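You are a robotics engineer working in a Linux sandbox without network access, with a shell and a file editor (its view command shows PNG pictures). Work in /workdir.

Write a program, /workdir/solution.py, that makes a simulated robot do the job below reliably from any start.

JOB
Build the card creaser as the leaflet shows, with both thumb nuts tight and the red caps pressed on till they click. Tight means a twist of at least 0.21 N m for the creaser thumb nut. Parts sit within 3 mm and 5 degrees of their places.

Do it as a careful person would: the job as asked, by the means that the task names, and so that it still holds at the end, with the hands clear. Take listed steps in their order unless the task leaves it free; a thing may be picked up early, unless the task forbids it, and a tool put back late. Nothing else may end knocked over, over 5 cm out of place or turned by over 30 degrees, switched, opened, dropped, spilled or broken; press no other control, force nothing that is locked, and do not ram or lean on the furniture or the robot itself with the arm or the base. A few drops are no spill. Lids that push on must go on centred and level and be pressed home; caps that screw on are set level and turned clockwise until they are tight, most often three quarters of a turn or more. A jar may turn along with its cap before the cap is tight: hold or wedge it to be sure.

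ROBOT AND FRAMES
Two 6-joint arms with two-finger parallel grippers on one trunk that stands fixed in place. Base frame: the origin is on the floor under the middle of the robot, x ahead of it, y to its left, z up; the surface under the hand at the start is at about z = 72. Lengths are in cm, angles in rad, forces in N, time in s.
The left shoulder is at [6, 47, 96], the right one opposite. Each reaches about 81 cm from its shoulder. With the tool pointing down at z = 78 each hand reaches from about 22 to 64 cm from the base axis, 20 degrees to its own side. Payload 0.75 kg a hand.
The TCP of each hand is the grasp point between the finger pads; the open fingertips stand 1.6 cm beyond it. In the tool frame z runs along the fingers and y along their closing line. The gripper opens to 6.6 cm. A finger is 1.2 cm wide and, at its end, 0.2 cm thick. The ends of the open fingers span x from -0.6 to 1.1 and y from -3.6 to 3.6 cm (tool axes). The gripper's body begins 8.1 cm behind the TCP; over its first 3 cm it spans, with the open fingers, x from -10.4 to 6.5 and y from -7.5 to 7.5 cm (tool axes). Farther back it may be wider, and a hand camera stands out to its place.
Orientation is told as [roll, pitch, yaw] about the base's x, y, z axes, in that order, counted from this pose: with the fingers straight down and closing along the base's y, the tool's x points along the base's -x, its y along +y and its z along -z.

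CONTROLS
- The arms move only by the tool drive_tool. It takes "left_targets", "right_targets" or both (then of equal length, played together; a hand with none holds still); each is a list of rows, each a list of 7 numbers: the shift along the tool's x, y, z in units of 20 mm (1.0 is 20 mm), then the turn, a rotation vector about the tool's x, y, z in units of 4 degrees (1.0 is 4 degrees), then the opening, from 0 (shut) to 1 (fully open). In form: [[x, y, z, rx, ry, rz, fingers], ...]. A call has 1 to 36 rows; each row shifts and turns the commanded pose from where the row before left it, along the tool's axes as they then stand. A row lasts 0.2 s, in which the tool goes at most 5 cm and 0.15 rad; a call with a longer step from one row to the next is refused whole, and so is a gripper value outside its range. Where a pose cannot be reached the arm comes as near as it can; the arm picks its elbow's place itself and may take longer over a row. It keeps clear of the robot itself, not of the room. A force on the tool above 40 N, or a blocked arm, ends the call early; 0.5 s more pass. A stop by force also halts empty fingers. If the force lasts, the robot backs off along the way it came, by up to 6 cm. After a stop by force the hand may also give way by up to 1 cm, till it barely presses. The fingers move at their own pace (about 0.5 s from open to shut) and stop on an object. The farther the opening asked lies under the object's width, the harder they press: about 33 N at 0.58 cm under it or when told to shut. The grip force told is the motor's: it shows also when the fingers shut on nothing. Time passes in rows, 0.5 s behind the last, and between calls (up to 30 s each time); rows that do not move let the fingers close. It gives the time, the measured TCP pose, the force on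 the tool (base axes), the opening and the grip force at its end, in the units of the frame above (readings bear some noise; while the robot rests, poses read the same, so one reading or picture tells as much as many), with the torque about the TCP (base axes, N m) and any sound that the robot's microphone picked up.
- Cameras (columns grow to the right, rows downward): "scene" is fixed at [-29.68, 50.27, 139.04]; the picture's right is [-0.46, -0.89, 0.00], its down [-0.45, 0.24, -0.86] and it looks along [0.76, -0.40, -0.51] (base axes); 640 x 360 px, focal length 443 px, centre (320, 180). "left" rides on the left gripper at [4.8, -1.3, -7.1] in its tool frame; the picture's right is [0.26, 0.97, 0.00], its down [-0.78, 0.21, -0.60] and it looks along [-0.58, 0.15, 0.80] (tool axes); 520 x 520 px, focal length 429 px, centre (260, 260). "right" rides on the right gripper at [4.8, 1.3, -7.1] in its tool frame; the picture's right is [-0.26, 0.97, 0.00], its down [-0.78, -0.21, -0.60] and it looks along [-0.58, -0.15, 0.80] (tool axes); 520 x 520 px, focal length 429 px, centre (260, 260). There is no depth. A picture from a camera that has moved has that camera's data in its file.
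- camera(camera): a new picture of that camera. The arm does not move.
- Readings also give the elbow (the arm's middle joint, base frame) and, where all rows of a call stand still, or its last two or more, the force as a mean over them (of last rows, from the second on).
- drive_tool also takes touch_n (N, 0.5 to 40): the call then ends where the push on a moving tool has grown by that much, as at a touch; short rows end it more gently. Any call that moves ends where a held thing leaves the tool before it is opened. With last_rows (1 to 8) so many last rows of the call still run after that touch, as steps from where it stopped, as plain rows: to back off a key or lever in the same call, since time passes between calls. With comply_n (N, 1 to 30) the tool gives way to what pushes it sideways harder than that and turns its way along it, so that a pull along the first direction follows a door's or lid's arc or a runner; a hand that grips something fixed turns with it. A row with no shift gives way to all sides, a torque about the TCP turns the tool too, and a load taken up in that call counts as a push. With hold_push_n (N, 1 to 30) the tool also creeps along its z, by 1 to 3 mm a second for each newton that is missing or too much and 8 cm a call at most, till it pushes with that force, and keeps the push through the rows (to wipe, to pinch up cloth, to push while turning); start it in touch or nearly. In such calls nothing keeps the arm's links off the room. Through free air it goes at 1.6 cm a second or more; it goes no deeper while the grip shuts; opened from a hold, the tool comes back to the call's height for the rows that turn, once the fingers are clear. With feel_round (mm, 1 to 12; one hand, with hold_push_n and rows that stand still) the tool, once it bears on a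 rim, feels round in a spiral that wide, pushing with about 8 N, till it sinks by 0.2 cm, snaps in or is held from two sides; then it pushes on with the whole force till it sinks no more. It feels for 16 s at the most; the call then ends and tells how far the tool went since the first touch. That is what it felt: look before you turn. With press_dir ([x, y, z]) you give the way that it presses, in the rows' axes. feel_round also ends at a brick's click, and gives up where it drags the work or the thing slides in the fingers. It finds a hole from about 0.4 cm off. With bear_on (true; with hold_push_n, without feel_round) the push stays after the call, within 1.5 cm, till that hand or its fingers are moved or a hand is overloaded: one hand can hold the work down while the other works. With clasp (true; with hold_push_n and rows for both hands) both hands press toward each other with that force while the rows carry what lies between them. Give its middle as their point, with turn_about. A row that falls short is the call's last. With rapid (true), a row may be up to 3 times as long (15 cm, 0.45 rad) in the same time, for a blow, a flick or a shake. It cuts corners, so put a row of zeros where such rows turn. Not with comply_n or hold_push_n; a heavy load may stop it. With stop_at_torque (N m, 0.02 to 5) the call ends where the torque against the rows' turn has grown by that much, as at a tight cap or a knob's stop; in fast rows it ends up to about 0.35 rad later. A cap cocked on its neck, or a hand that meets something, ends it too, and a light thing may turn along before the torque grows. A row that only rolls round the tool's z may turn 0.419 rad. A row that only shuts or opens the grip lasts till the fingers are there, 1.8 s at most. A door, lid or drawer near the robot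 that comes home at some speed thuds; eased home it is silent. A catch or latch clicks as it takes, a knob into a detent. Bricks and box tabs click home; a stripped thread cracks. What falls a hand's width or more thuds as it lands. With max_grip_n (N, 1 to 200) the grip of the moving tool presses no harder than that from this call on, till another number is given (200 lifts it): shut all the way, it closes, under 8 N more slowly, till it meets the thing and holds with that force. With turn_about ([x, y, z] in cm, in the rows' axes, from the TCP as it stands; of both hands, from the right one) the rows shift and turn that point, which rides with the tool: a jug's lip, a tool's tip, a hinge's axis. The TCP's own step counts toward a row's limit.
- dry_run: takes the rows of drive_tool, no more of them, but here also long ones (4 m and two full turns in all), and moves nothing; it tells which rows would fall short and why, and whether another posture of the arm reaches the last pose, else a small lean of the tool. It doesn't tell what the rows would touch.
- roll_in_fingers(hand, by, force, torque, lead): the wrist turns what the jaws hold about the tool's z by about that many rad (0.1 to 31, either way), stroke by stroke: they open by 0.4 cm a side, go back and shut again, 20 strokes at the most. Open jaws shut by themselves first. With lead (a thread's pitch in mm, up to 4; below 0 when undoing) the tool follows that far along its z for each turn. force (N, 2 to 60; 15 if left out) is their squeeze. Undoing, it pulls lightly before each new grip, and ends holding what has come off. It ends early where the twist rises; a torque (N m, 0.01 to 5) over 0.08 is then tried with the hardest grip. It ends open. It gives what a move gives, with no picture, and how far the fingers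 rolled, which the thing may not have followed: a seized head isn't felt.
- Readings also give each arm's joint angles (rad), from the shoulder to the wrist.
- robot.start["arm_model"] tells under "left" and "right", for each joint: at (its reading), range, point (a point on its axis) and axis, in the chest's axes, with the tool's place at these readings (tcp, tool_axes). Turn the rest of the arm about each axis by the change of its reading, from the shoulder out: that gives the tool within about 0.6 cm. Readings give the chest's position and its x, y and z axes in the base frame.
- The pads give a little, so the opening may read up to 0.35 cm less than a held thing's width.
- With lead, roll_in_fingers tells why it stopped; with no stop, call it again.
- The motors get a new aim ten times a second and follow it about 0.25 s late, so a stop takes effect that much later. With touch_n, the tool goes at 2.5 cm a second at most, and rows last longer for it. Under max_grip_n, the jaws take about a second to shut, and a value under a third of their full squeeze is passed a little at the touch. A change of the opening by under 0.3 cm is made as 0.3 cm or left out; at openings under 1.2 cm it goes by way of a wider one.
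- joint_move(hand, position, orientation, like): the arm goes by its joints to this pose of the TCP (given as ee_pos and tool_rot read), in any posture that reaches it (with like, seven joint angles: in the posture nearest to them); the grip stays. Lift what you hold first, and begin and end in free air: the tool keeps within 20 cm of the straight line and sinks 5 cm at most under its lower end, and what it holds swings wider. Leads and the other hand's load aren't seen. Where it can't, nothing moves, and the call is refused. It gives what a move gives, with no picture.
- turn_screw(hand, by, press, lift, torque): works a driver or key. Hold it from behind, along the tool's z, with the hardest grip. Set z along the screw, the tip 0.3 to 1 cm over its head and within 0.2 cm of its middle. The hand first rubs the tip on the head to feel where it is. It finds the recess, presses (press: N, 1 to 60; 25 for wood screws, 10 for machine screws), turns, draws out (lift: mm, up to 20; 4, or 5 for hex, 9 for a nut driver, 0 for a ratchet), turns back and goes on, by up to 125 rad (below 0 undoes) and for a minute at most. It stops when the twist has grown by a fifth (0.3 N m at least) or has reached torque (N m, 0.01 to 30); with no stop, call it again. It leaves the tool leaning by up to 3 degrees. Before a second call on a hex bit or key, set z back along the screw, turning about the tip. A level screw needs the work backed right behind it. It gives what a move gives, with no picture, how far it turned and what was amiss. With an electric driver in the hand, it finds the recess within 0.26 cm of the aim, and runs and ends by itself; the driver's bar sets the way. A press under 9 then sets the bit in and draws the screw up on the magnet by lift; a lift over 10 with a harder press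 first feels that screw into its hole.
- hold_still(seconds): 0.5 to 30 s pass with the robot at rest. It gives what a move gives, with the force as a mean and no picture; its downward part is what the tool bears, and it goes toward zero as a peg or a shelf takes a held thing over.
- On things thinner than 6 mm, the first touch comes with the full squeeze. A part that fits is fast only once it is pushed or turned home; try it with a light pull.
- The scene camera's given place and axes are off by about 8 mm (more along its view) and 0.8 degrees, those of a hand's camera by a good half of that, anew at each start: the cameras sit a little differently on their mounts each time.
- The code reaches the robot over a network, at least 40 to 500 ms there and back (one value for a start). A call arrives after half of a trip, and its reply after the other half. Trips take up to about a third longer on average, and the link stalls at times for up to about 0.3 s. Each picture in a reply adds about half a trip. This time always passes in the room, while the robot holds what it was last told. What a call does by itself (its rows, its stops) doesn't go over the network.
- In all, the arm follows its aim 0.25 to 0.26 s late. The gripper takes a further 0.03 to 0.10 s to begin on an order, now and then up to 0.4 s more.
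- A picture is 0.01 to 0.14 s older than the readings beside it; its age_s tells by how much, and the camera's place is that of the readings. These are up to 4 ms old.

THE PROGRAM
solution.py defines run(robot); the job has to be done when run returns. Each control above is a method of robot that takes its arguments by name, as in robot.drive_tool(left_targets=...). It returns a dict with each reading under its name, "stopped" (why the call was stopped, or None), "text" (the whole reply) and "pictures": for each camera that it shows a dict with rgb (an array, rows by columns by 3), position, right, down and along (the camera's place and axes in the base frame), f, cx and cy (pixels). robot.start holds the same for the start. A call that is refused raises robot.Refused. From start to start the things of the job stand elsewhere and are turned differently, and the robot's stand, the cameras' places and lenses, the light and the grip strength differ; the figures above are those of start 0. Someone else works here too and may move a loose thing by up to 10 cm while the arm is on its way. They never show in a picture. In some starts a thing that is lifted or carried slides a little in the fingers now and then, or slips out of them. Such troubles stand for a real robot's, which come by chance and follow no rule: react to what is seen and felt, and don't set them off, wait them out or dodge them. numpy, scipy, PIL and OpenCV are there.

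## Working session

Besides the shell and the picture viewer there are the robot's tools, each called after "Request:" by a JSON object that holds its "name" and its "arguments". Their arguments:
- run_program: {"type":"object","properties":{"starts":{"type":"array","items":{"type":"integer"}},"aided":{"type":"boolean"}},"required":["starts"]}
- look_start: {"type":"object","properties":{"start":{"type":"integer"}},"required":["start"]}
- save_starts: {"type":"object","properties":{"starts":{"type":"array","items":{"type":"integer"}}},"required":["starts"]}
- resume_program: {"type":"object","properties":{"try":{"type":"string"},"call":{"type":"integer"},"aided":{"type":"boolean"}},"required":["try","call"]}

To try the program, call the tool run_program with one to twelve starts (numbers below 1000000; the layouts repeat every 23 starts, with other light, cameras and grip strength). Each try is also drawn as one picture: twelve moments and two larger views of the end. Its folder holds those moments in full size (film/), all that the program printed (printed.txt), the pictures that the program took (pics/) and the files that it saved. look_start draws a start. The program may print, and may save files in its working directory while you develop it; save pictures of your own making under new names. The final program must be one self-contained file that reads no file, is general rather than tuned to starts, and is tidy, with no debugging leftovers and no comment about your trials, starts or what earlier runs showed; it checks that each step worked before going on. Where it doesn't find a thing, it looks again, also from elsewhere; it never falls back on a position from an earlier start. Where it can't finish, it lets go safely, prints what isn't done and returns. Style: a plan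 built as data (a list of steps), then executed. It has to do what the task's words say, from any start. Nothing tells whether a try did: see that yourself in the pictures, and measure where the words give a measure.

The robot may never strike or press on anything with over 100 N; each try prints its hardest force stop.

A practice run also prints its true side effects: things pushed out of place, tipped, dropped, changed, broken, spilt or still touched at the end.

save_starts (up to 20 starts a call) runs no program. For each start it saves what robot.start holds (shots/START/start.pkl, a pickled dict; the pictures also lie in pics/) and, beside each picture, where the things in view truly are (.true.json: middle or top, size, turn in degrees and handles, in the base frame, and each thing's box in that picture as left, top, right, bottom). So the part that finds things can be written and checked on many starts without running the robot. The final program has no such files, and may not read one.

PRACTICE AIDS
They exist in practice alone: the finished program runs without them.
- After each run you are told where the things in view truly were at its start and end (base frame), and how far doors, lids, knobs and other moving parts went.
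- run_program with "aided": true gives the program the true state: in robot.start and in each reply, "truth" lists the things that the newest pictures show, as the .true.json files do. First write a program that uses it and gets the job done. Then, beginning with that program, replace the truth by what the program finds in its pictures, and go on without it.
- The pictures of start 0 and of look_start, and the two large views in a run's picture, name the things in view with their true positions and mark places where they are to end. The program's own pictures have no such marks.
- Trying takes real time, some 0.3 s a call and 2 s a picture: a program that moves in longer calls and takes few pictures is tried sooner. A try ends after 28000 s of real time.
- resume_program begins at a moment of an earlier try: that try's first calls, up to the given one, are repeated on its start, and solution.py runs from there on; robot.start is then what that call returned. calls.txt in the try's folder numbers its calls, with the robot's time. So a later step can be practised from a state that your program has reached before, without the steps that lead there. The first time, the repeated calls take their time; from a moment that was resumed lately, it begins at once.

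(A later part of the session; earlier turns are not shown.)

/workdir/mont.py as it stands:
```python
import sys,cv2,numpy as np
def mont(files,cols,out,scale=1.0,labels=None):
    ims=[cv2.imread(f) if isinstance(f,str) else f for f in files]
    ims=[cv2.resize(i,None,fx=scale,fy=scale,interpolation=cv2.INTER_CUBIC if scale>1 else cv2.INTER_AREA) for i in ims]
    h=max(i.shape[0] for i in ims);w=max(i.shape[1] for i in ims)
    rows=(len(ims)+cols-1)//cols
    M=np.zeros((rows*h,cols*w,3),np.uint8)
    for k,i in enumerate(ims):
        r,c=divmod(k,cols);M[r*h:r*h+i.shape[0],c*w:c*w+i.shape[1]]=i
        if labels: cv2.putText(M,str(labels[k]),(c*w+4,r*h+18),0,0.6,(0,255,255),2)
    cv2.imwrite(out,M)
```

View /workdir/v/a.png

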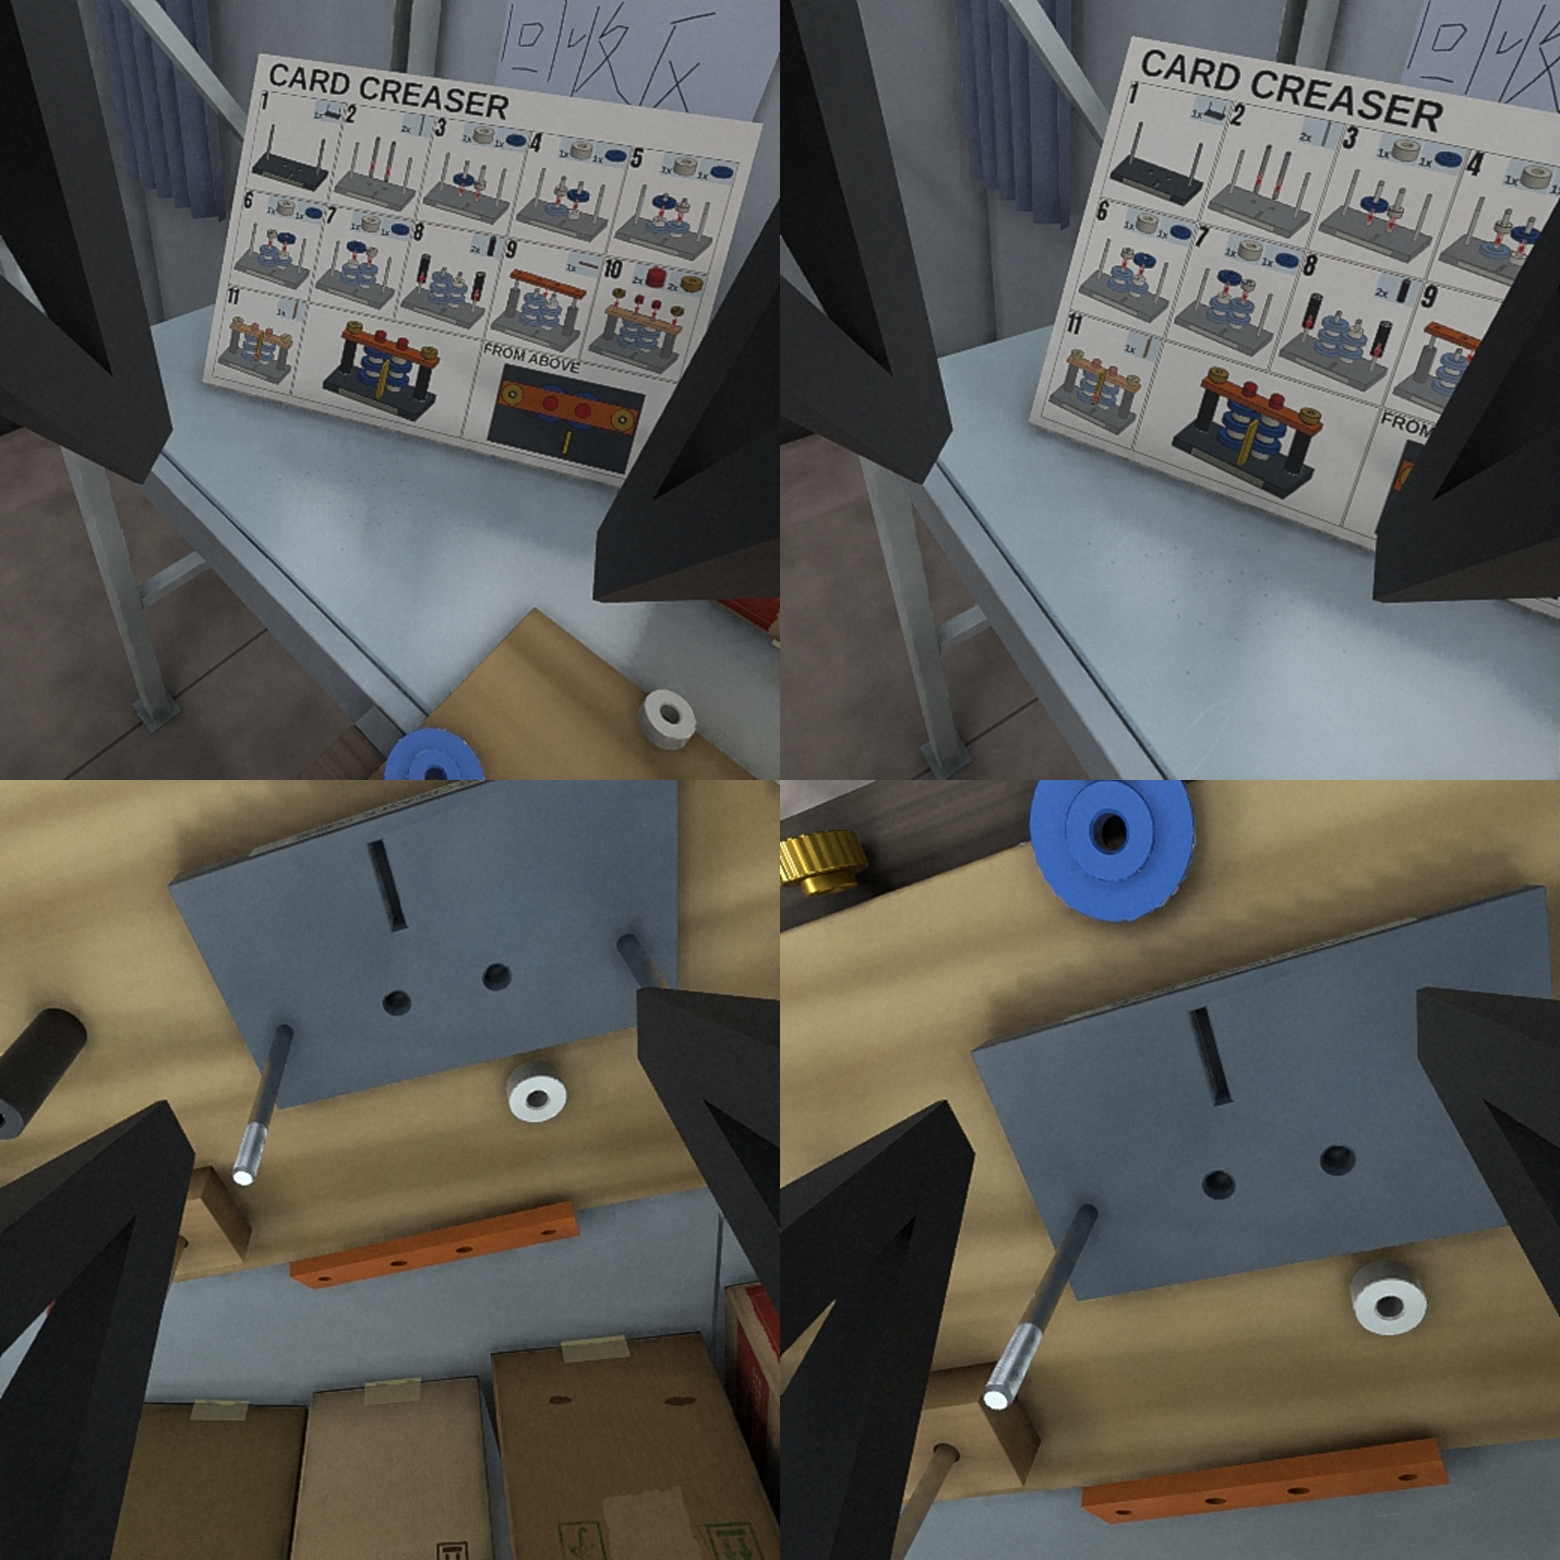

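```bash
cd /workdir; cat > exp_lib.py <<'E'
import numpy as np, json, time, pickle
from scipy.spatial.transform import Rotation as Rot
R0=np.diag([-1.,1,-1])
def rot(rpy): return Rot.from_euler('xyz',rpy).as_matrix()@R0
class A:
    def __init__(s,robot):
        s.r=robot; s.last=robot.start; s.cmd={h:s.pose(h) for h in ('left','right')}; s.log=[('start',None,None,robot.start)]; s.g={'left':1,'right':1}
    def pose(s,h): return np.array(s.last[h+'_ee_pos']),rot(s.last[h+'_tool_rot'])
    def rows(s,h,p,R,g,step=3,n=None):
        p0,Ra=s.cmd[h]; p=np.array(p,float)
        rv=Rot.from_matrix(Ra.T@R).as_rotvec()
        n=n or int(max(1,np.ceil(np.linalg.norm(p-p0)/step),np.ceil(np.linalg.norm(rv)/0.12)))
        rows=[];Rc=Ra
        for i in range(n):
            rows.append([float(v) for v in list(Rc.T@(p-p0)/n/2)+list(rv/n/np.radians(4))+[g]]); Rc=Rc@Rot.from_rotvec(rv/n).as_matrix()
        s.cmd[h]=(p,R)
        return rows
    def go(s,h,p,R,g=None,step=3,n=None,**k):
        if g is not None: s.g[h]=g
        rows=s.rows(h,p,R,s.g[h],step,n)
        s.last=s.r.drive_tool(**{h+'_targets':rows},**k)
        s.log.append(('go',h,s.cmd[h],s.last))
        if s.last['stopped']: print('STOP',h,p,s.last['stopped'])
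    def cam(s,h):
        r=s.r.camera(camera=h); s.log.append(('cam',h,None,r)); return r['pictures'][h]
    def save(s): pickle.dump(s.log,open('log.pkl','wb'))
def look_at(h,target,dist,pitch,yaw,roll=0):
    R=rot([roll,pitch,yaw]); sg=1 if h=='left' else -1
    along=R@np.array([-0.58,0.15*sg,0.80]); c=np.array(target)-dist*along
    return c-R@np.array([4.8,-1.3*sg,-7.1]),R
E
cat exp_lib.py > solution.py; cat >> solution.py <<'E'
def run(robot):
    a=A(robot); rng=np.random.default_rng(1)
    t=[x for x in robot.start['truth'] if x['name']=='steel axle'][0]['centre']
    B=np.array([t[0]-12,t[1]+18.5,74.7])
    t0=time.time()
    for h,o,sg in (('right','left',-1),('left','right',1)):
        a.go(o,[35,-40*sg,108],rot([0,0,0]))
        k=0
        while k<22:
            p,R=look_at(h,B+[-2,0,0]+rng.normal(0,1.5,3)*[1,1,0],rng.uniform(24,40),rng.uniform(-0.1,0.7),rng.uniform(-1.2,1.2)-0.4*sg,rng.uniform(-0.3,0.3))
            if p[2]<92 or p[2]>108: continue
            c=a.cmd[h]; rows=a.rows(h,p,R,1); a.cmd[h]=c
            if len(rows)>36 or 'fall short' in robot.dry_run(**{h+'_targets':rows})['text'].replace('no row would fall short',''): 
                continue
            a.go(h,p,R); a.cam(h); k+=1
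        print(h,time.time()-t0)
    print(robot.dry_run(left_targets=[[0,0,0.1,0,0,0,1]])['text'])
    a.save()
E
```

```text
(no output)
```

Request:
{"name": "run_program", "arguments": {"starts": [0,3,5], "aided": true}}

```text
start 0: the program ran to its end; ended at 109 s after 286 calls; force stops 0; side effects: none; picture: runs/005_start0/film.png
truly, at the start (base frame, cm): steel axle middle [56.0, -26.5, 79.0], turned -90.0 degrees; steel axle middle [56.0, -32.5, 79.0], turned -90.0 degrees; creasing wheel middle [38.0, 25.0, 73.9], turned -90.0 degrees; spacer ring middle [31.7, 27.0, 73.4], turned -179.0 degrees; creasing wheel middle [49.0, 9.6, 73.9], turned 179.0 degrees; spacer ring middle [52.6, -5.0, 73.9], turned 104.0 degrees; creasing wheel middle [33.2, -10.4, 73.9], turned 108.0 degrees; spacer ring middle [59.9, 10.1, 73.9], turned 115.0 degrees; creasing wheel middle [49.1, 27.3, 73.9], turned -161.0 degrees; spacer ring middle [40.6, 6.4, 73.9], turned -33.0 degrees; creasing wheel middle [37.8, 17.1, 73.9], turned -151.0 degrees; spacer ring middle [61.3, 20.3, 73.9], turned -137.0 degrees; post sleeve middle [43.3, -26.6, 76.8], turned -52.0 degrees; post sleeve middle [48.0, -37.8, 76.8], turned -103.0 degrees; bridge plate middle [63.3, -13.1, 73.4], turned -85.0 degrees; feed guide middle [56.0, -39.0, 77.8], turned -90.0 degrees
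truly, at the end (base frame, cm): steel axle middle [56.0, -26.5, 79.0], turned -90.0 degrees; steel axle middle [56.0, -32.5, 79.0], turned -90.0 degrees; creasing wheel middle [38.0, 25.0, 73.9], turned -90.0 degrees; spacer ring middle [31.7, 27.0, 73.4], turned -179.0 degrees; creasing wheel middle [49.0, 9.6, 73.9], turned 179.0 degrees; spacer ring middle [52.6, -5.0, 73.9], turned 104.0 degrees; creasing wheel middle [33.2, -10.4, 73.9], turned 108.0 degrees; spacer ring middle [59.9, 10.1, 73.9], turned 115.0 degrees; creasing wheel middle [49.1, 27.3, 73.9], turned -161.0 degrees; spacer ring middle [40.6, 6.4, 73.9], turned -33.0 degrees; creasing wheel middle [37.8, 17.1, 73.9], turned -151.0 degrees; spacer ring middle [61.3, 20.3, 73.9], turned -137.0 degrees; post sleeve middle [43.3, -26.6, 76.8], turned -52.0 degrees; post sleeve middle [48.0, -37.8, 76.8], turned -103.0 degrees; bridge plate middle [63.3, -13.1, 73.4], turned -85.0 degrees; feed guide middle [56.0, -39.0, 77.8], turned -90.0 degrees
right 34.3229501247406
left 83.41652369499207
every row is in reach

start 3: the program ran to its end; ended at 176 s after 224 calls; force stops 0; side effects: none; picture: runs/005_start3/film.png
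truly, at the start (base frame, cm): steel axle middle [56.0, -16.5, 79.0], turned -90.0 degrees; steel axle middle [56.0, -22.5, 79.0], turned -90.0 degrees; creasing wheel middle [34.1, 39.3, 73.9], turned -83.0 degrees; spacer ring middle [35.1, 12.1, 73.9], turned 146.0 degrees; creasing wheel middle [61.5, 16.9, 73.9], turned -157.0 degrees; spacer ring middle [49.2, 39.6, 73.9], turned 1.0 degrees; creasing wheel middle [62.1, 32.2, 73.9], turned 31.0 degrees; spacer ring middle [36.1, 26.7, 73.9], turned -57.0 degrees; creasing wheel middle [42.1, 37.4, 73.9], turned -172.0 degrees; spacer ring middle [39.0, 19.7, 73.9], turned -151.0 degrees; creasing wheel middle [47.4, 26.5, 73.9], turned -113.0 degrees; spacer ring middle [32.7, 3.5, 73.9], turned 55.0 degrees; post sleeve middle [43.0, -13.1, 76.8], turned 21.0 degrees; post sleeve middle [61.3, -10.4, 76.8], turned 97.0 degrees; bridge plate middle [61.4, 4.4, 73.7], turned 13.0 degrees; feed guide middle [56.0, -29.0, 77.8], turned -90.0 degrees
truly, at the end (base frame, cm): steel axle middle [56.0, -16.5, 79.0], turned -90.0 degrees; steel axle middle [56.0, -22.5, 79.0], turned -90.0 degrees; creasing wheel middle [34.1, 39.3, 73.9], turned -83.0 degrees; spacer ring middle [35.1, 12.1, 73.9], turned 146.0 degrees; creasing wheel middle [61.5, 16.9, 73.9], turned -157.0 degrees; spacer ring middle [49.2, 39.6, 73.9], turned 1.0 degrees; creasing wheel middle [62.1, 32.2, 73.9], turned 31.0 degrees; spacer ring middle [36.1, 26.7, 73.9], turned -57.0 degrees; creasing wheel middle [42.1, 37.4, 73.9], turned -172.0 degrees; spacer ring middle [39.0, 19.7, 73.9], turned -151.0 degrees; creasing wheel middle [47.4, 26.5, 73.9], turned -113.0 degrees; spacer ring middle [32.7, 3.5, 73.9], turned 55.0 degrees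; post sleeve middle [43.0, -13.1, 76.8], turned 21.0 degrees; post sleeve middle [61.3, -10.4, 76.8], turned 97.0 degrees; bridge plate middle [61.4, 4.4, 73.7], turned 13.0 degrees; feed guide middle [56.0, -29.0, 77.8], turned -90.0 degrees
right 49.96998882293701
left 105.52529168128967
every row is in reach

start 5: the program ran to its end; ended at 135 s after 379 calls; force stops 0; side effects: none; picture: runs/005_start5/film.png
truly, at the start (base frame, cm): steel axle middle [61.0, -11.5, 79.0], turned -90.0 degrees; steel axle middle [61.0, -17.5, 79.0], turned -90.0 degrees; creasing wheel middle [39.1, 19.8, 73.9], turned -179.0 degrees; spacer ring middle [36.6, 39.9, 73.4], turned -160.0 degrees; creasing wheel middle [65.9, 24.1, 73.9], turned 176.0 degrees; spacer ring middle [52.4, 21.3, 73.9], turned -23.0 degrees; creasing wheel middle [39.0, 11.8, 73.9], turned 78.0 degrees; spacer ring middle [67.1, 9.0, 73.9], turned -43.0 degrees; creasing wheel middle [38.4, 29.6, 73.9], turned -98.0 degrees; spacer ring middle [52.8, 33.8, 73.9], turned -54.0 degrees; creasing wheel middle [45.2, 37.6, 73.9], turned 44.0 degrees; spacer ring middle [45.1, 22.9, 73.9], turned 177.0 degrees; post sleeve middle [47.7, -7.9, 76.8], turned 151.0 degrees; post sleeve middle [41.3, -29.5, 76.8], turned 46.0 degrees; bridge plate middle [61.5, 6.0, 73.7], turned -90.0 degrees; feed guide middle [61.0, -24.0, 77.8], turned -90.0 degrees
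truly, at the end (base frame, cm): steel axle middle [61.0, -11.5, 79.0], turned -90.0 degrees; steel axle middle [61.0, -17.5, 79.0], turned -90.0 degrees; creasing wheel middle [39.1, 19.8, 73.9], turned -179.0 degrees; creasing wheel middle [65.9, 24.1, 73.9], turned 176.0 degrees; spacer ring middle [52.4, 21.3, 73.9], turned -23.0 degrees; creasing wheel middle [39.0, 11.8, 73.9], turned 78.0 degrees; spacer ring middle [67.1, 9.0, 73.9], turned -43.0 degrees; creasing wheel middle [38.4, 29.6, 73.9], turned -98.0 degrees; spacer ring middle [52.8, 33.8, 73.9], turned -54.0 degrees; creasing wheel middle [45.2, 37.6, 73.9], turned 44.0 degrees; spacer ring middle [45.1, 22.9, 73.9], turned 177.0 degrees; post sleeve middle [47.7, -7.9, 76.8], turned 151.0 degrees; post sleeve middle [41.3, -29.5, 76.8], turned 46.0 degrees; bridge plate middle [61.5, 6.0, 73.7], turned -90.0 degrees; feed guide middle [61.0, -24.0, 77.8], turned -90.0 degrees; creaser thumb nut middle [36.5, -24.0, 73.3], turned -25.0 degrees
right 58.12514019012451
left 107.97781729698181
every row is in reach
```

```bash
ls /workdir/runs /workdir/runs/*5_start0 | head -30
```

```text
/workdir/runs:
002_start1
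004_start0
005_start0
005_start3
005_start5

/workdir/runs/005_start0:
calls.txt
film
film.png
log.pkl
pics
printed.txt
solution.py
```

```bash
cd /workdir; cat > kin.py <<'E'
import numpy as np,pickle
from scipy.spatial.transform import Rotation as Rot
R0=np.diag([-1.,1,-1])
def rot(rpy): return Rot.from_euler('xyz',rpy).as_matrix()@R0
def rv(v): return Rot.from_rotvec(v).as_matrix()
def lg(R): return Rot.from_matrix(R).as_rotvec()
IDX=[0,1,3,4,5,6]
class Kin:
    def __init__(s,start,h):
        m=start['arm_model'][h]; c=np.array(start['chest position']); C=np.array(start['chest axes']).T
        s.at=np.array(m['at'])[IDX]; s.pt=np.array(m['point'])[IDX]@C.T+c; s.ax=np.array(m['axis'])[IDX]@C.T
        s.ax/=np.linalg.norm(s.ax,axis=1)[:,None]
        s.tcp=C@np.array(m['tcp'])+c; s.R=Rot.from_matrix(C@np.array(m['tool_axes']).T).as_matrix(); s.rng=np.array(m['range'])[IDX]
    def fk(s,q,full=False):
        R=np.eye(3);t=np.zeros(3);P=[];A=[];Rs=[]
        for i in range(6):
            p=R@s.pt[i]+t;a=R@s.ax[i];P.append(p);A.append(a)
            Q=rv(a*(q[i]-s.at[i]));R=Q@R;t=Q@(t-p)+p
        p=R@s.tcp+t
        if full: return p,R@s.R,np.array(P),np.array(A)
        return p,R@s.R
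    def jac(s,q):
        p,R,P,A=s.fk(q,True)
        return np.vstack([np.cross(A,p-P).T,A.T])
    def ik(s,p,R,q):
        q=np.array(q,float)
        for _ in range(30):
            a,B=s.fk(q);e=np.r_[p-a,lg(R@B.T)]
            d=np.linalg.solve(s.jac(q),e); q+=d*min(1,0.4/max(1e-9,np.abs(d).max()))
            if np.abs(d).max()<1e-7:break
        return q
E
python3 - <<'E'
from kin import *
np.set_printoptions(precision=2,suppress=True,linewidth=200)
for run in ['005_start0','005_start3']:
  L=pickle.load(open(f'runs/{run}/log.pkl','rb'));st=L[0][3]
  for h in ['right']:
    K=Kin(st,h);qp=np.array(st[h+'_joint angles'])[IDX]
    for k,hh,c,r in L:
        if k!='go' or hh!=h: continue
        q=np.array(r[h+'_joint angles'])[IDX];p=np.array(r[h+'_ee_pos']);R=rot(r[h+'_tool_rot'])
        a,B=K.fk(q);qm=K.ik(p,R,q);qc=K.ik(*c,q)
        J=K.jac(q);J[:3]/=100;tau=J.T@np.r_[r[h+'_contact_force'],r[h+'_torque']]
        print(a-p,'dq',np.sign(qm-qp).astype(int),'e mrad',(qc-qm)*1000,'tau',tau);qp=qm
E
```

```text
[-0.03 -0.02 -0.05] dq [ 1  1  1  1 -1  1] e mrad [ -2.77   4.93 -13.7   13.67   0.27  -3.53] tau [ 0.27  0.64  1.76 -0.13  1.07  0.02]
[ 0.03 -0.05 -0.04] dq [-1  1 -1  1  1  1] e mrad [ -4.53   6.12 -13.92  14.87   8.08   5.57] tau [ 0.38  0.47  1.59 -0.21  1.17  0.  ]
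[-0.04 -0.01  0.01] dq [ 1 -1  1 -1 -1  1] e mrad [ -0.25 -24.13   7.03  12.4   -6.35  -1.45] tau [-0.2   0.07 -2.17  0.03 -1.59  0.01]
[-0.02  0.03  0.03] dq [-1  1 -1  1  1 -1] e mrad [ 0.7   4.85 -3.87 19.2  -0.56  0.7 ] tau [ 0.43  0.32  1.67 -0.33  1.33 -0.01]
[-0.03  0.01  0.08] dq [ 1 -1  1 -1 -1  1] e mrad [-7.08 -3.74 -1.16  5.13 -2.92  0.14] tau [ 0.3   0.5   1.67  0.1   1.13 -0.02]
[-0.01 -0.01 -0.05] dq [ 1  1 -1 -1  1 -1] e mrad [ -1.63 -27.52   7.53  11.44  -3.77  -0.38] tau [ 0.38  0.61 -0.66  0.16 -1.05  0.  ]
[ 0.03  0.03 -0.03] dq [-1 -1  1  1 -1  1] e mrad [ -0.75 -18.    16.85  16.74 -12.25  -8.04] tau [-0.21  0.12 -1.4  -0.   -0.9  -0.03]
[ 0.01 -0.01  0.05] dq [ 1  1 -1  1  1  1] e mrad [  1.22   7.28 -10.48  15.42   2.29   3.91] tau [ 1.15  0.5   1.71 -0.11  1.19 -0.01]
[ 0.04 -0.03  0.05] dq [ 1 -1  1 -1  1 -1] e mrad [  0.05 -20.29   1.77   3.38  -4.88  -4.09] tau [ 0.96 -0.25 -1.89  0.33 -1.28  0.03]
[ 0.   -0.01  0.02] dq [-1  1 -1  1  1 -1] e mrad [ 0.49 -0.91 -4.43  8.15  1.57 -4.03] tau [-0.53  0.33  1.57 -0.04  1.16 -0.01]
[-0.02  0.02  0.02] dq [-1  1  1  1 -1  1] e mrad [ -3.17 -25.31   6.61  16.17  -8.72   5.92] tau [-0.06 -0.19 -1.94 -0.06 -1.44 -0.03]
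[ 0.04 -0.02 -0.02] dq [-1  1 -1 -1  1 -1] e mrad [-3.52  5.26 -5.54  6.31  1.69 -4.36] tau [ 0.11  0.58  1.8   0.17  1.46 -0.03]
[-0.01  0.    0.01] dq [ 1 -1  1 -1 -1  1] e mrad [  1.48 -17.01   1.96   4.55  -2.48   3.65] tau [ 0.2   0.16 -1.55 -0.07 -1.11  0.01]
[ 0.02  0.01 -0.03] dq [-1  1 -1  1  1  1] e mrad [  1.65 -14.1   33.67   7.61 -18.74 -11.51] tau [ 0.72  0.49  0.97 -0.03  1.23  0.04]
[-0.   -0.01 -0.02] dq [ 1 -1  1 -1 -1 -1] e mrad [ -1.49 -25.68  14.98   6.56 -12.6   -5.73] tau [ 0.53  0.33 -1.3   0.14 -1.06  0.01]
[-0.01 -0.06 -0.01] dq [-1  1 -1  1  1  1] e mrad [ -4.6   -7.2   13.72  13.44 -16.74   3.3 ] tau [-0.    0.62  1.72 -0.12  1.32  0.01]
[-0.04  0.   -0.08] dq [-1 -1  1 -1 -1 -1] e mrad [ -4.28 -22.31  13.55   2.49  -5.93  -3.81] tau [-0.13 -0.57 -1.82 -0.02 -0.89 -0.01]
[-0.05  0.01  0.01] dq [ 1  1  1 -1 -1  1] e mrad [ -4.64   5.61 -13.41   5.58  -2.97   1.85] tau [-0.36  0.22  1.38 -0.02  0.99  0.02]
[ 0.01  0.01 -0.01] dq [-1  1 -1  1  1 -1] e mrad [-2.75  5.2  -3.43 11.54 -4.85 -6.8 ] tau [-0.09  0.25  1.24 -0.06  0.71  0.01]
[-0.   -0.    0.04] dq [ 1  1 -1 -1 -1  1] e mrad [ -6.32   5.6  -11.38   6.03  -0.12  -0.85] tau [0.03 0.16 1.36 0.21 0.85 0.  ]
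[ 0.02  0.01 -0.01] dq [-1  1 -1  1  1  1] e mrad [-3.11 -1.42 -6.45 14.03 -0.55  7.83] tau [ 0.01  1.11  2.08 -0.01  1.6   0.  ]
[ 0.02 -0.01  0.03] dq [-1 -1  1  1 -1 -1] e mrad [ -8.51 -22.81  16.39  18.78  -9.72 -18.11] tau [-0.12  0.2  -1.19  0.04 -0.83 -0.  ]
[ 0.01 -0.03 -0.01] dq [-1 -1  1 -1  1 -1] e mrad [  0.51 -14.12   0.05  -3.98  -2.46   0.35] tau [0.1  0.32 0.76 0.13 0.15 0.01]
[ 0.05 -0.01  0.02] dq [ 1  1 -1  1  1 -1] e mrad [-2.71  7.22 -6.7  11.64  1.07 -5.22] tau [ 0.85  0.99  2.51 -0.01  1.93  0.04]
[-0.04  0.02 -0.01] dq [ 1  1 -1 -1 -1  1] e mrad [ 3.15  5.31 -1.84 -0.15 -9.28  4.01] tau [-0.1   0.93  2.3  -0.11  1.96 -0.03]
[ 0.07 -0.03 -0.04] dq [-1  1 -1  1  1  1] e mrad [  3.75  30.78 -58.75  14.57  21.96  18.55] tau [ 0.3  -0.1   0.23  0.03  0.57  0.  ]
[-0.01  0.04  0.  ] dq [ 1 -1  1 -1 -1 -1] e mrad [  3.15 -22.45  17.22  -1.95 -14.01  -2.95] tau [-0.47 -0.07 -1.68  0.08 -1.14  0.01]
[ 0.03  0.   -0.05] dq [ 1  1 -1  1  1  1] e mrad [ 1.15 -2.3  11.53  8.5  -4.72 -6.81] tau [ 1.    0.37  1.35  0.01  1.96 -0.03]
[ 0.02  0.   -0.01] dq [ 1 -1  1 -1  1 -1] e mrad [  2.25 -24.82  16.94  -1.78  -9.95  -2.64] tau [ 0.19 -0.4  -2.2   0.13 -1.63 -0.04]
[-0.01 -0.01 -0.03] dq [ 1  1 -1 -1 -1  1] e mrad [ -2.84   8.8  -12.27   7.18   2.12   2.8 ] tau [-0.22  0.79  2.29  0.08  1.7  -0.02]
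[0.07 0.01 0.  ] dq [-1 -1 -1  1  1 -1] e mrad [-1.95  7.41 -8.42  6.78  3.39 -9.19] tau [ 0.09  0.94  1.96 -0.02  1.25  0.03]
[ 0.   -0.    0.01] dq [ 1  1 -1 -1  1  1] e mrad [-1.04  3.88 -1.29 -0.15 -2.23  7.65] tau [-0.42  1.13  2.24  0.01  1.8  -0.07]
[ 0.05 -0.02  0.02] dq [-1 -1  1  1 -1 -1] e mrad [  0.37 -21.02   9.68  13.39  -6.13  -5.7 ] tau [ 0.21 -0.37 -2.37  0.28 -1.7   0.  ]
[ 0.04 -0.02 -0.03] dq [ 1 -1  1 -1  1 -1] e mrad [ -0.39 -12.54  10.02   1.56  -4.9   -5.58] tau [ 0.34 -0.19 -1.46  0.08 -1.15  0.01]
[ 0.01  0.   -0.04] dq [-1  1 -1  1  1 -1] e mrad [ 0.65  7.18 -4.13  4.63 -5.07 -3.65] tau [-0.34  0.64  1.63 -0.23  0.99  0.02]
[ 0.02 -0.   -0.01] dq [ 1  1 -1 -1  1  1] e mrad [-3.94  6.89 -6.75  3.57  2.06 10.  ] tau [-0.23  0.65  2.03  0.17  1.51 -0.04]
[ 0.05 -0.02  0.04] dq [-1  1 -1  1 -1 -1] e mrad [ 0.7   6.13 -5.86  9.19 -2.58 -3.5 ] tau [0.56 0.62 1.98 0.   1.56 0.01]
[-0.01 -0.   -0.05] dq [ 1  1  1 -1 -1  1] e mrad [-2.34  8.88  5.91  0.59 -6.63 -0.53] tau [ 0.38 -1.62 -1.16  0.16 -0.17 -0.03]
[-0.01  0.03 -0.01] dq [-1  1 -1  1  1 -1] e mrad [-0.77 -1.26  2.86 11.46 -6.11 -3.26] tau [0.92 0.87 1.93 0.01 1.52 0.02]
[-0.01  0.    0.04] dq [ 1  1 -1 -1  1 -1] e mrad [ -4.22  -5.31  16.54  -0.68 -12.13  -3.51] tau [-0.27  0.9   1.94  0.02  1.67 -0.04]
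[ 0.02  0.   -0.03] dq [-1 -1  1  1 -1  1] e mrad [  0.97 -27.73  19.68   8.11 -11.81  -1.88] tau [-0.66 -0.47 -2.39 -0.01 -1.9   0.02]
[-0.01  0.01 -0.05] dq [ 1 -1  1 -1 -1  1] e mrad [ -2.12 -24.59   1.85  -3.48  -4.5    1.79] tau [ 0.38  0.44 -0.34  0.24 -0.64  0.02]
[-0.02  0.    0.03] dq [ 1  1 -1 -1 -1  1] e mrad [ -0.81   4.3    6.1    5.48 -13.33   7.04] tau [-0.11  0.39  1.32  0.05  1.05 -0.02]
[ 0.03 -0.02 -0.01] dq [-1 -1  1  1 -1 -1] e mrad [ -2.65 -22.13  12.    14.17  -6.13  -9.  ] tau [-0.   -0.22 -2.16  0.14 -1.52 -0.01]
[0.03 0.   0.01] dq [-1  1 -1 -1  1 -1] e mrad [-2.89  2.48  2.38 -0.05 -9.57 -5.41] tau [ 0.08  0.59  1.91  0.15  1.38 -0.03]
[-0.    0.02 -0.01] dq [-1 -1  1  1  1  1] e mrad [ 5.08 -8.15  6.13 -6.82  3.61  7.79] tau [ 0.39 -0.15 -1.65  0.22 -1.09 -0.01]
```

```bash
cd /workdir; python3 -c "
from mont import *
import glob
f=sorted(glob.glob('runs/005_start0/pics/*_right.png'))[1:13]+sorted(glob.glob('runs/005_start3/pics/*_left.png'))[1:9]
mont(f,5,'v/a.png',0.62,labels=[x[-13:-4] for x in f])"
```

```text
(no output)
```

View /workdir/v/a.png

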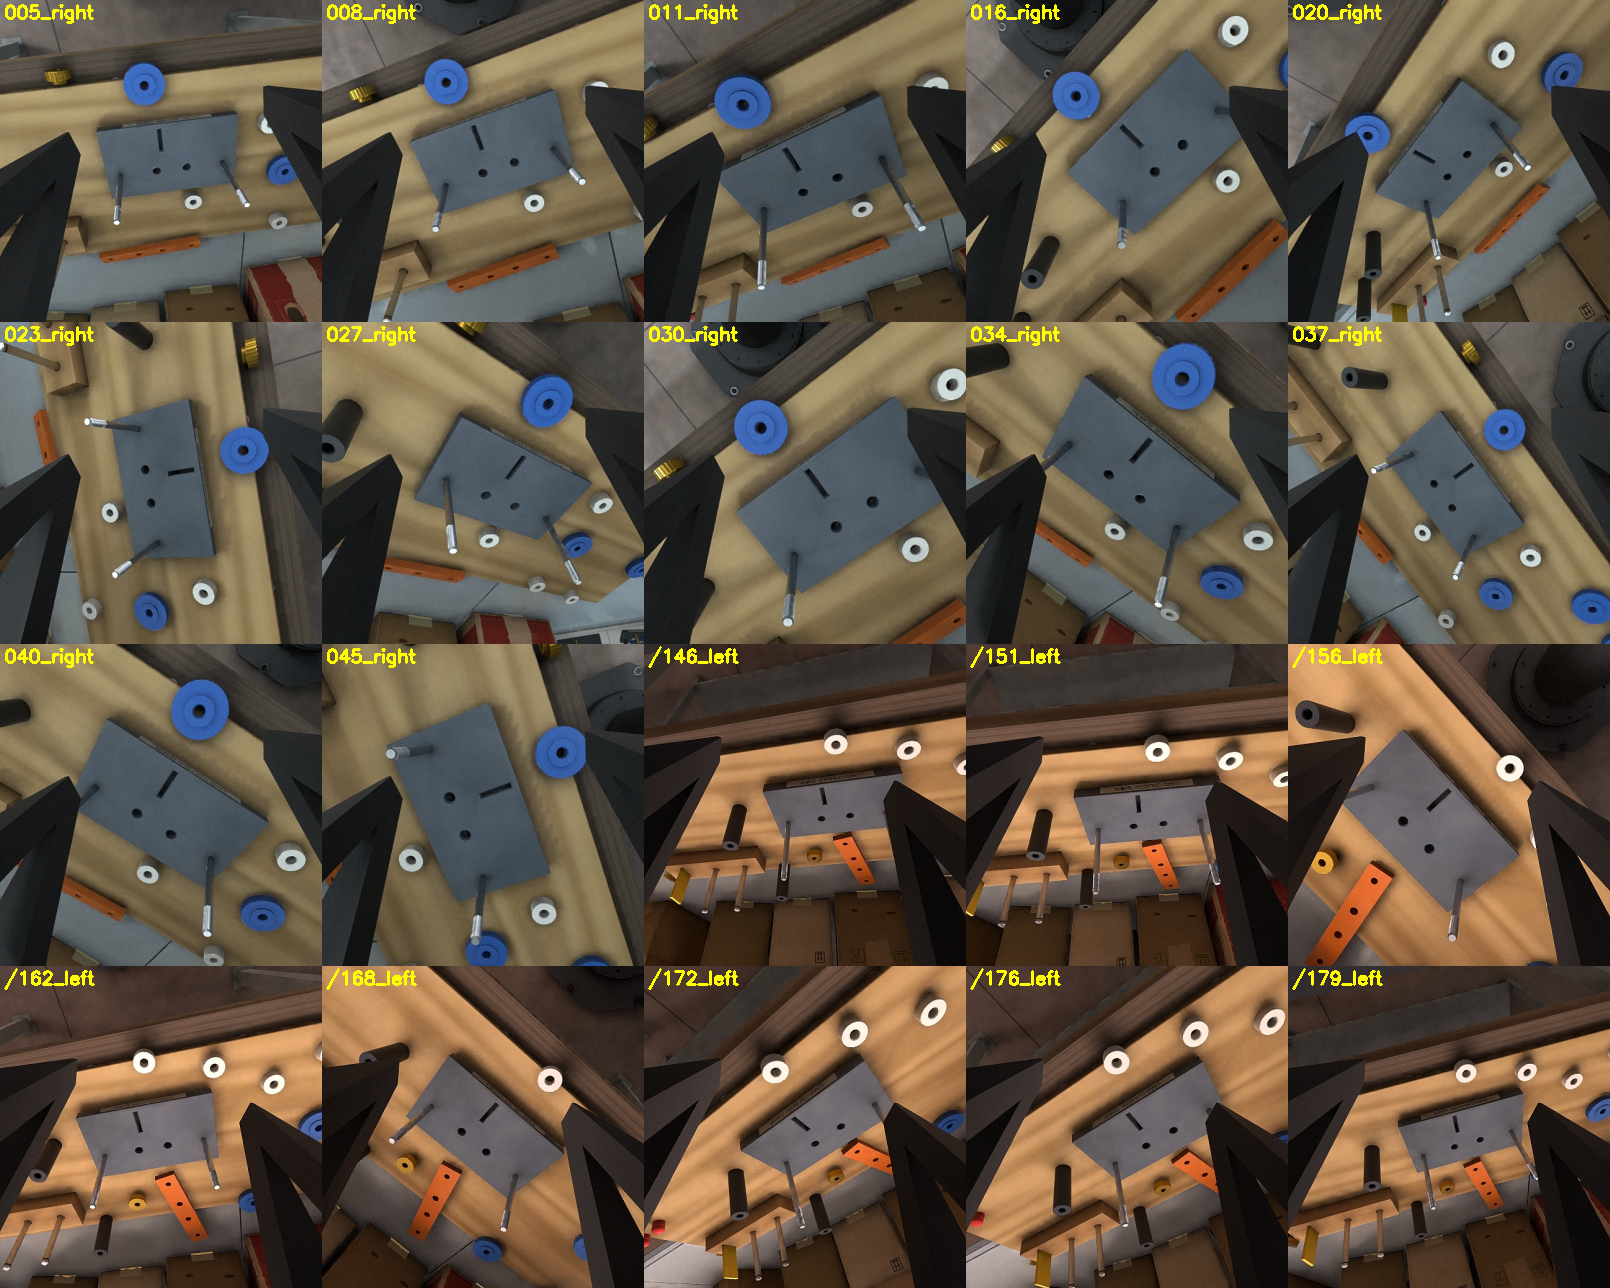

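```bash
cd /workdir; python3 - <<'E'
import numpy as np,json
from kin import *
from scipy.optimize import least_squares
np.set_printoptions(precision=2,suppress=True,linewidth=200)
obs={'005':(0,0,dict(c0=(97,130),c1=(237,113),c2=(238,183),c3=(109,199),h0=(157,171),h1=(187,167),t0=(117,221),t1=(247,204),w=(144,86),r=(193,202),r2=(278,222),w2=(285,171),s0=(159,129),s1=(161,151))),
'008':(322,0,dict(c0=(411,143),c1=(555,90),c2=(571,164),c3=(441,211),h0=(483,173),h1=(514,162),t0=(435,229),t1=(582,182),w=(446,82),r=(534,203),s0=(473,126),s1=(481,150))),
'023':(0,322,dict(c0=(189,400),c1=(212,557),c2=(133,558),c3=(113,416),h0=(145,469),h1=(151,503),t0=(87,421),t1=(115,574),w=(243,450),r=(110,512),r2=(91,609),w2=(150,612),r3=(203,593),s0=(194,470),s1=(168,474))),
'027':(322,322,dict(c0=(461,417),c1=(589,483),c2=(541,540),c3=(415,496),h0=(486,495),h1=(515,506),t0=(453,550),t1=(578,582),w=(548,404),r=(489,540),r2=(537,586),w2=(578,546),r3=(603,505),s0=(523,457),s1=(507,478)))}
def pts(g):
    bx,by,xf,xb,hw,hh,hp,zt,zb,s0,s1=g
    return dict(c0=[bx+xf,by-hw,zb],c1=[bx+xf,by+hw,zb],c2=[bx+xb,by+hw,zb],c3=[bx+xb,by-hw,zb],h0=[bx,by-hh,zb],h1=[bx,by+hh,zb],t0=[bx,by-hp,zt],t1=[bx,by+hp,zt],s0=[bx+s0,by,zb],s1=[bx+s1,by,zb],w=[33.2,-10.4,74.6],r=[52.6,-5,74.6],r2=[59.9,10.1,74.6],w2=[49,9.6,74.6],r3=[40.6,6.4,74.6])
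C={k:json.load(open(f'runs/005_start0/pics/{k}_right.json')) for k in obs}
def res(x):
    P=pts(x[:11]);out=[]
    for i,(k,(ox,oy,o)) in enumerate(obs.items()):
        c=C[k];R=rv(x[11+6*i:14+6*i])@np.array([c['right'],c['down'],c['along']]).T;t=np.array(c['position'])+x[14+6*i:17+6*i]
        for n,u in o.items():
            v=(np.array(P[n])-t)@R;out+=list(v[:2]/v[2]*c['f']+260-(np.array(u)-[ox,oy])/0.62)
    return out
r=least_squares(res,np.r_[46,-7,-8,4,10,2.2,7.5,84,74.7,-6,-3,np.zeros(24)])
print(r.x[:11],np.std(r.fun));X=r.x[11:].reshape(4,6);print(np.degrees(X[:,:3]),X[:,3:])
E
```

```text
[45.73 -8.24 -7.22  3.64  9.69  2.24  7.52 85.28 74.88 -6.4  -3.04] 3.8716073810952722
[[-2.34 -1.11 -2.17]
 [-2.96 -3.   -2.96]
 [-0.22 -5.17 -0.43]
 [-3.73 -1.47 -0.77]] [[ 1.25  0.47 -0.13]
 [-0.19  0.61 -0.89]
 [ 0.28  0.58  0.1 ]
 [ 0.31  0.33  0.08]]
```

```bash
cd /workdir; python3 -c "
from mont import *
d='runs/005_start0/pics/'
mont([d+'008_right.png',d+'023_right.png'],2,'v/a.png',2)"
```

```text
(no output)
```

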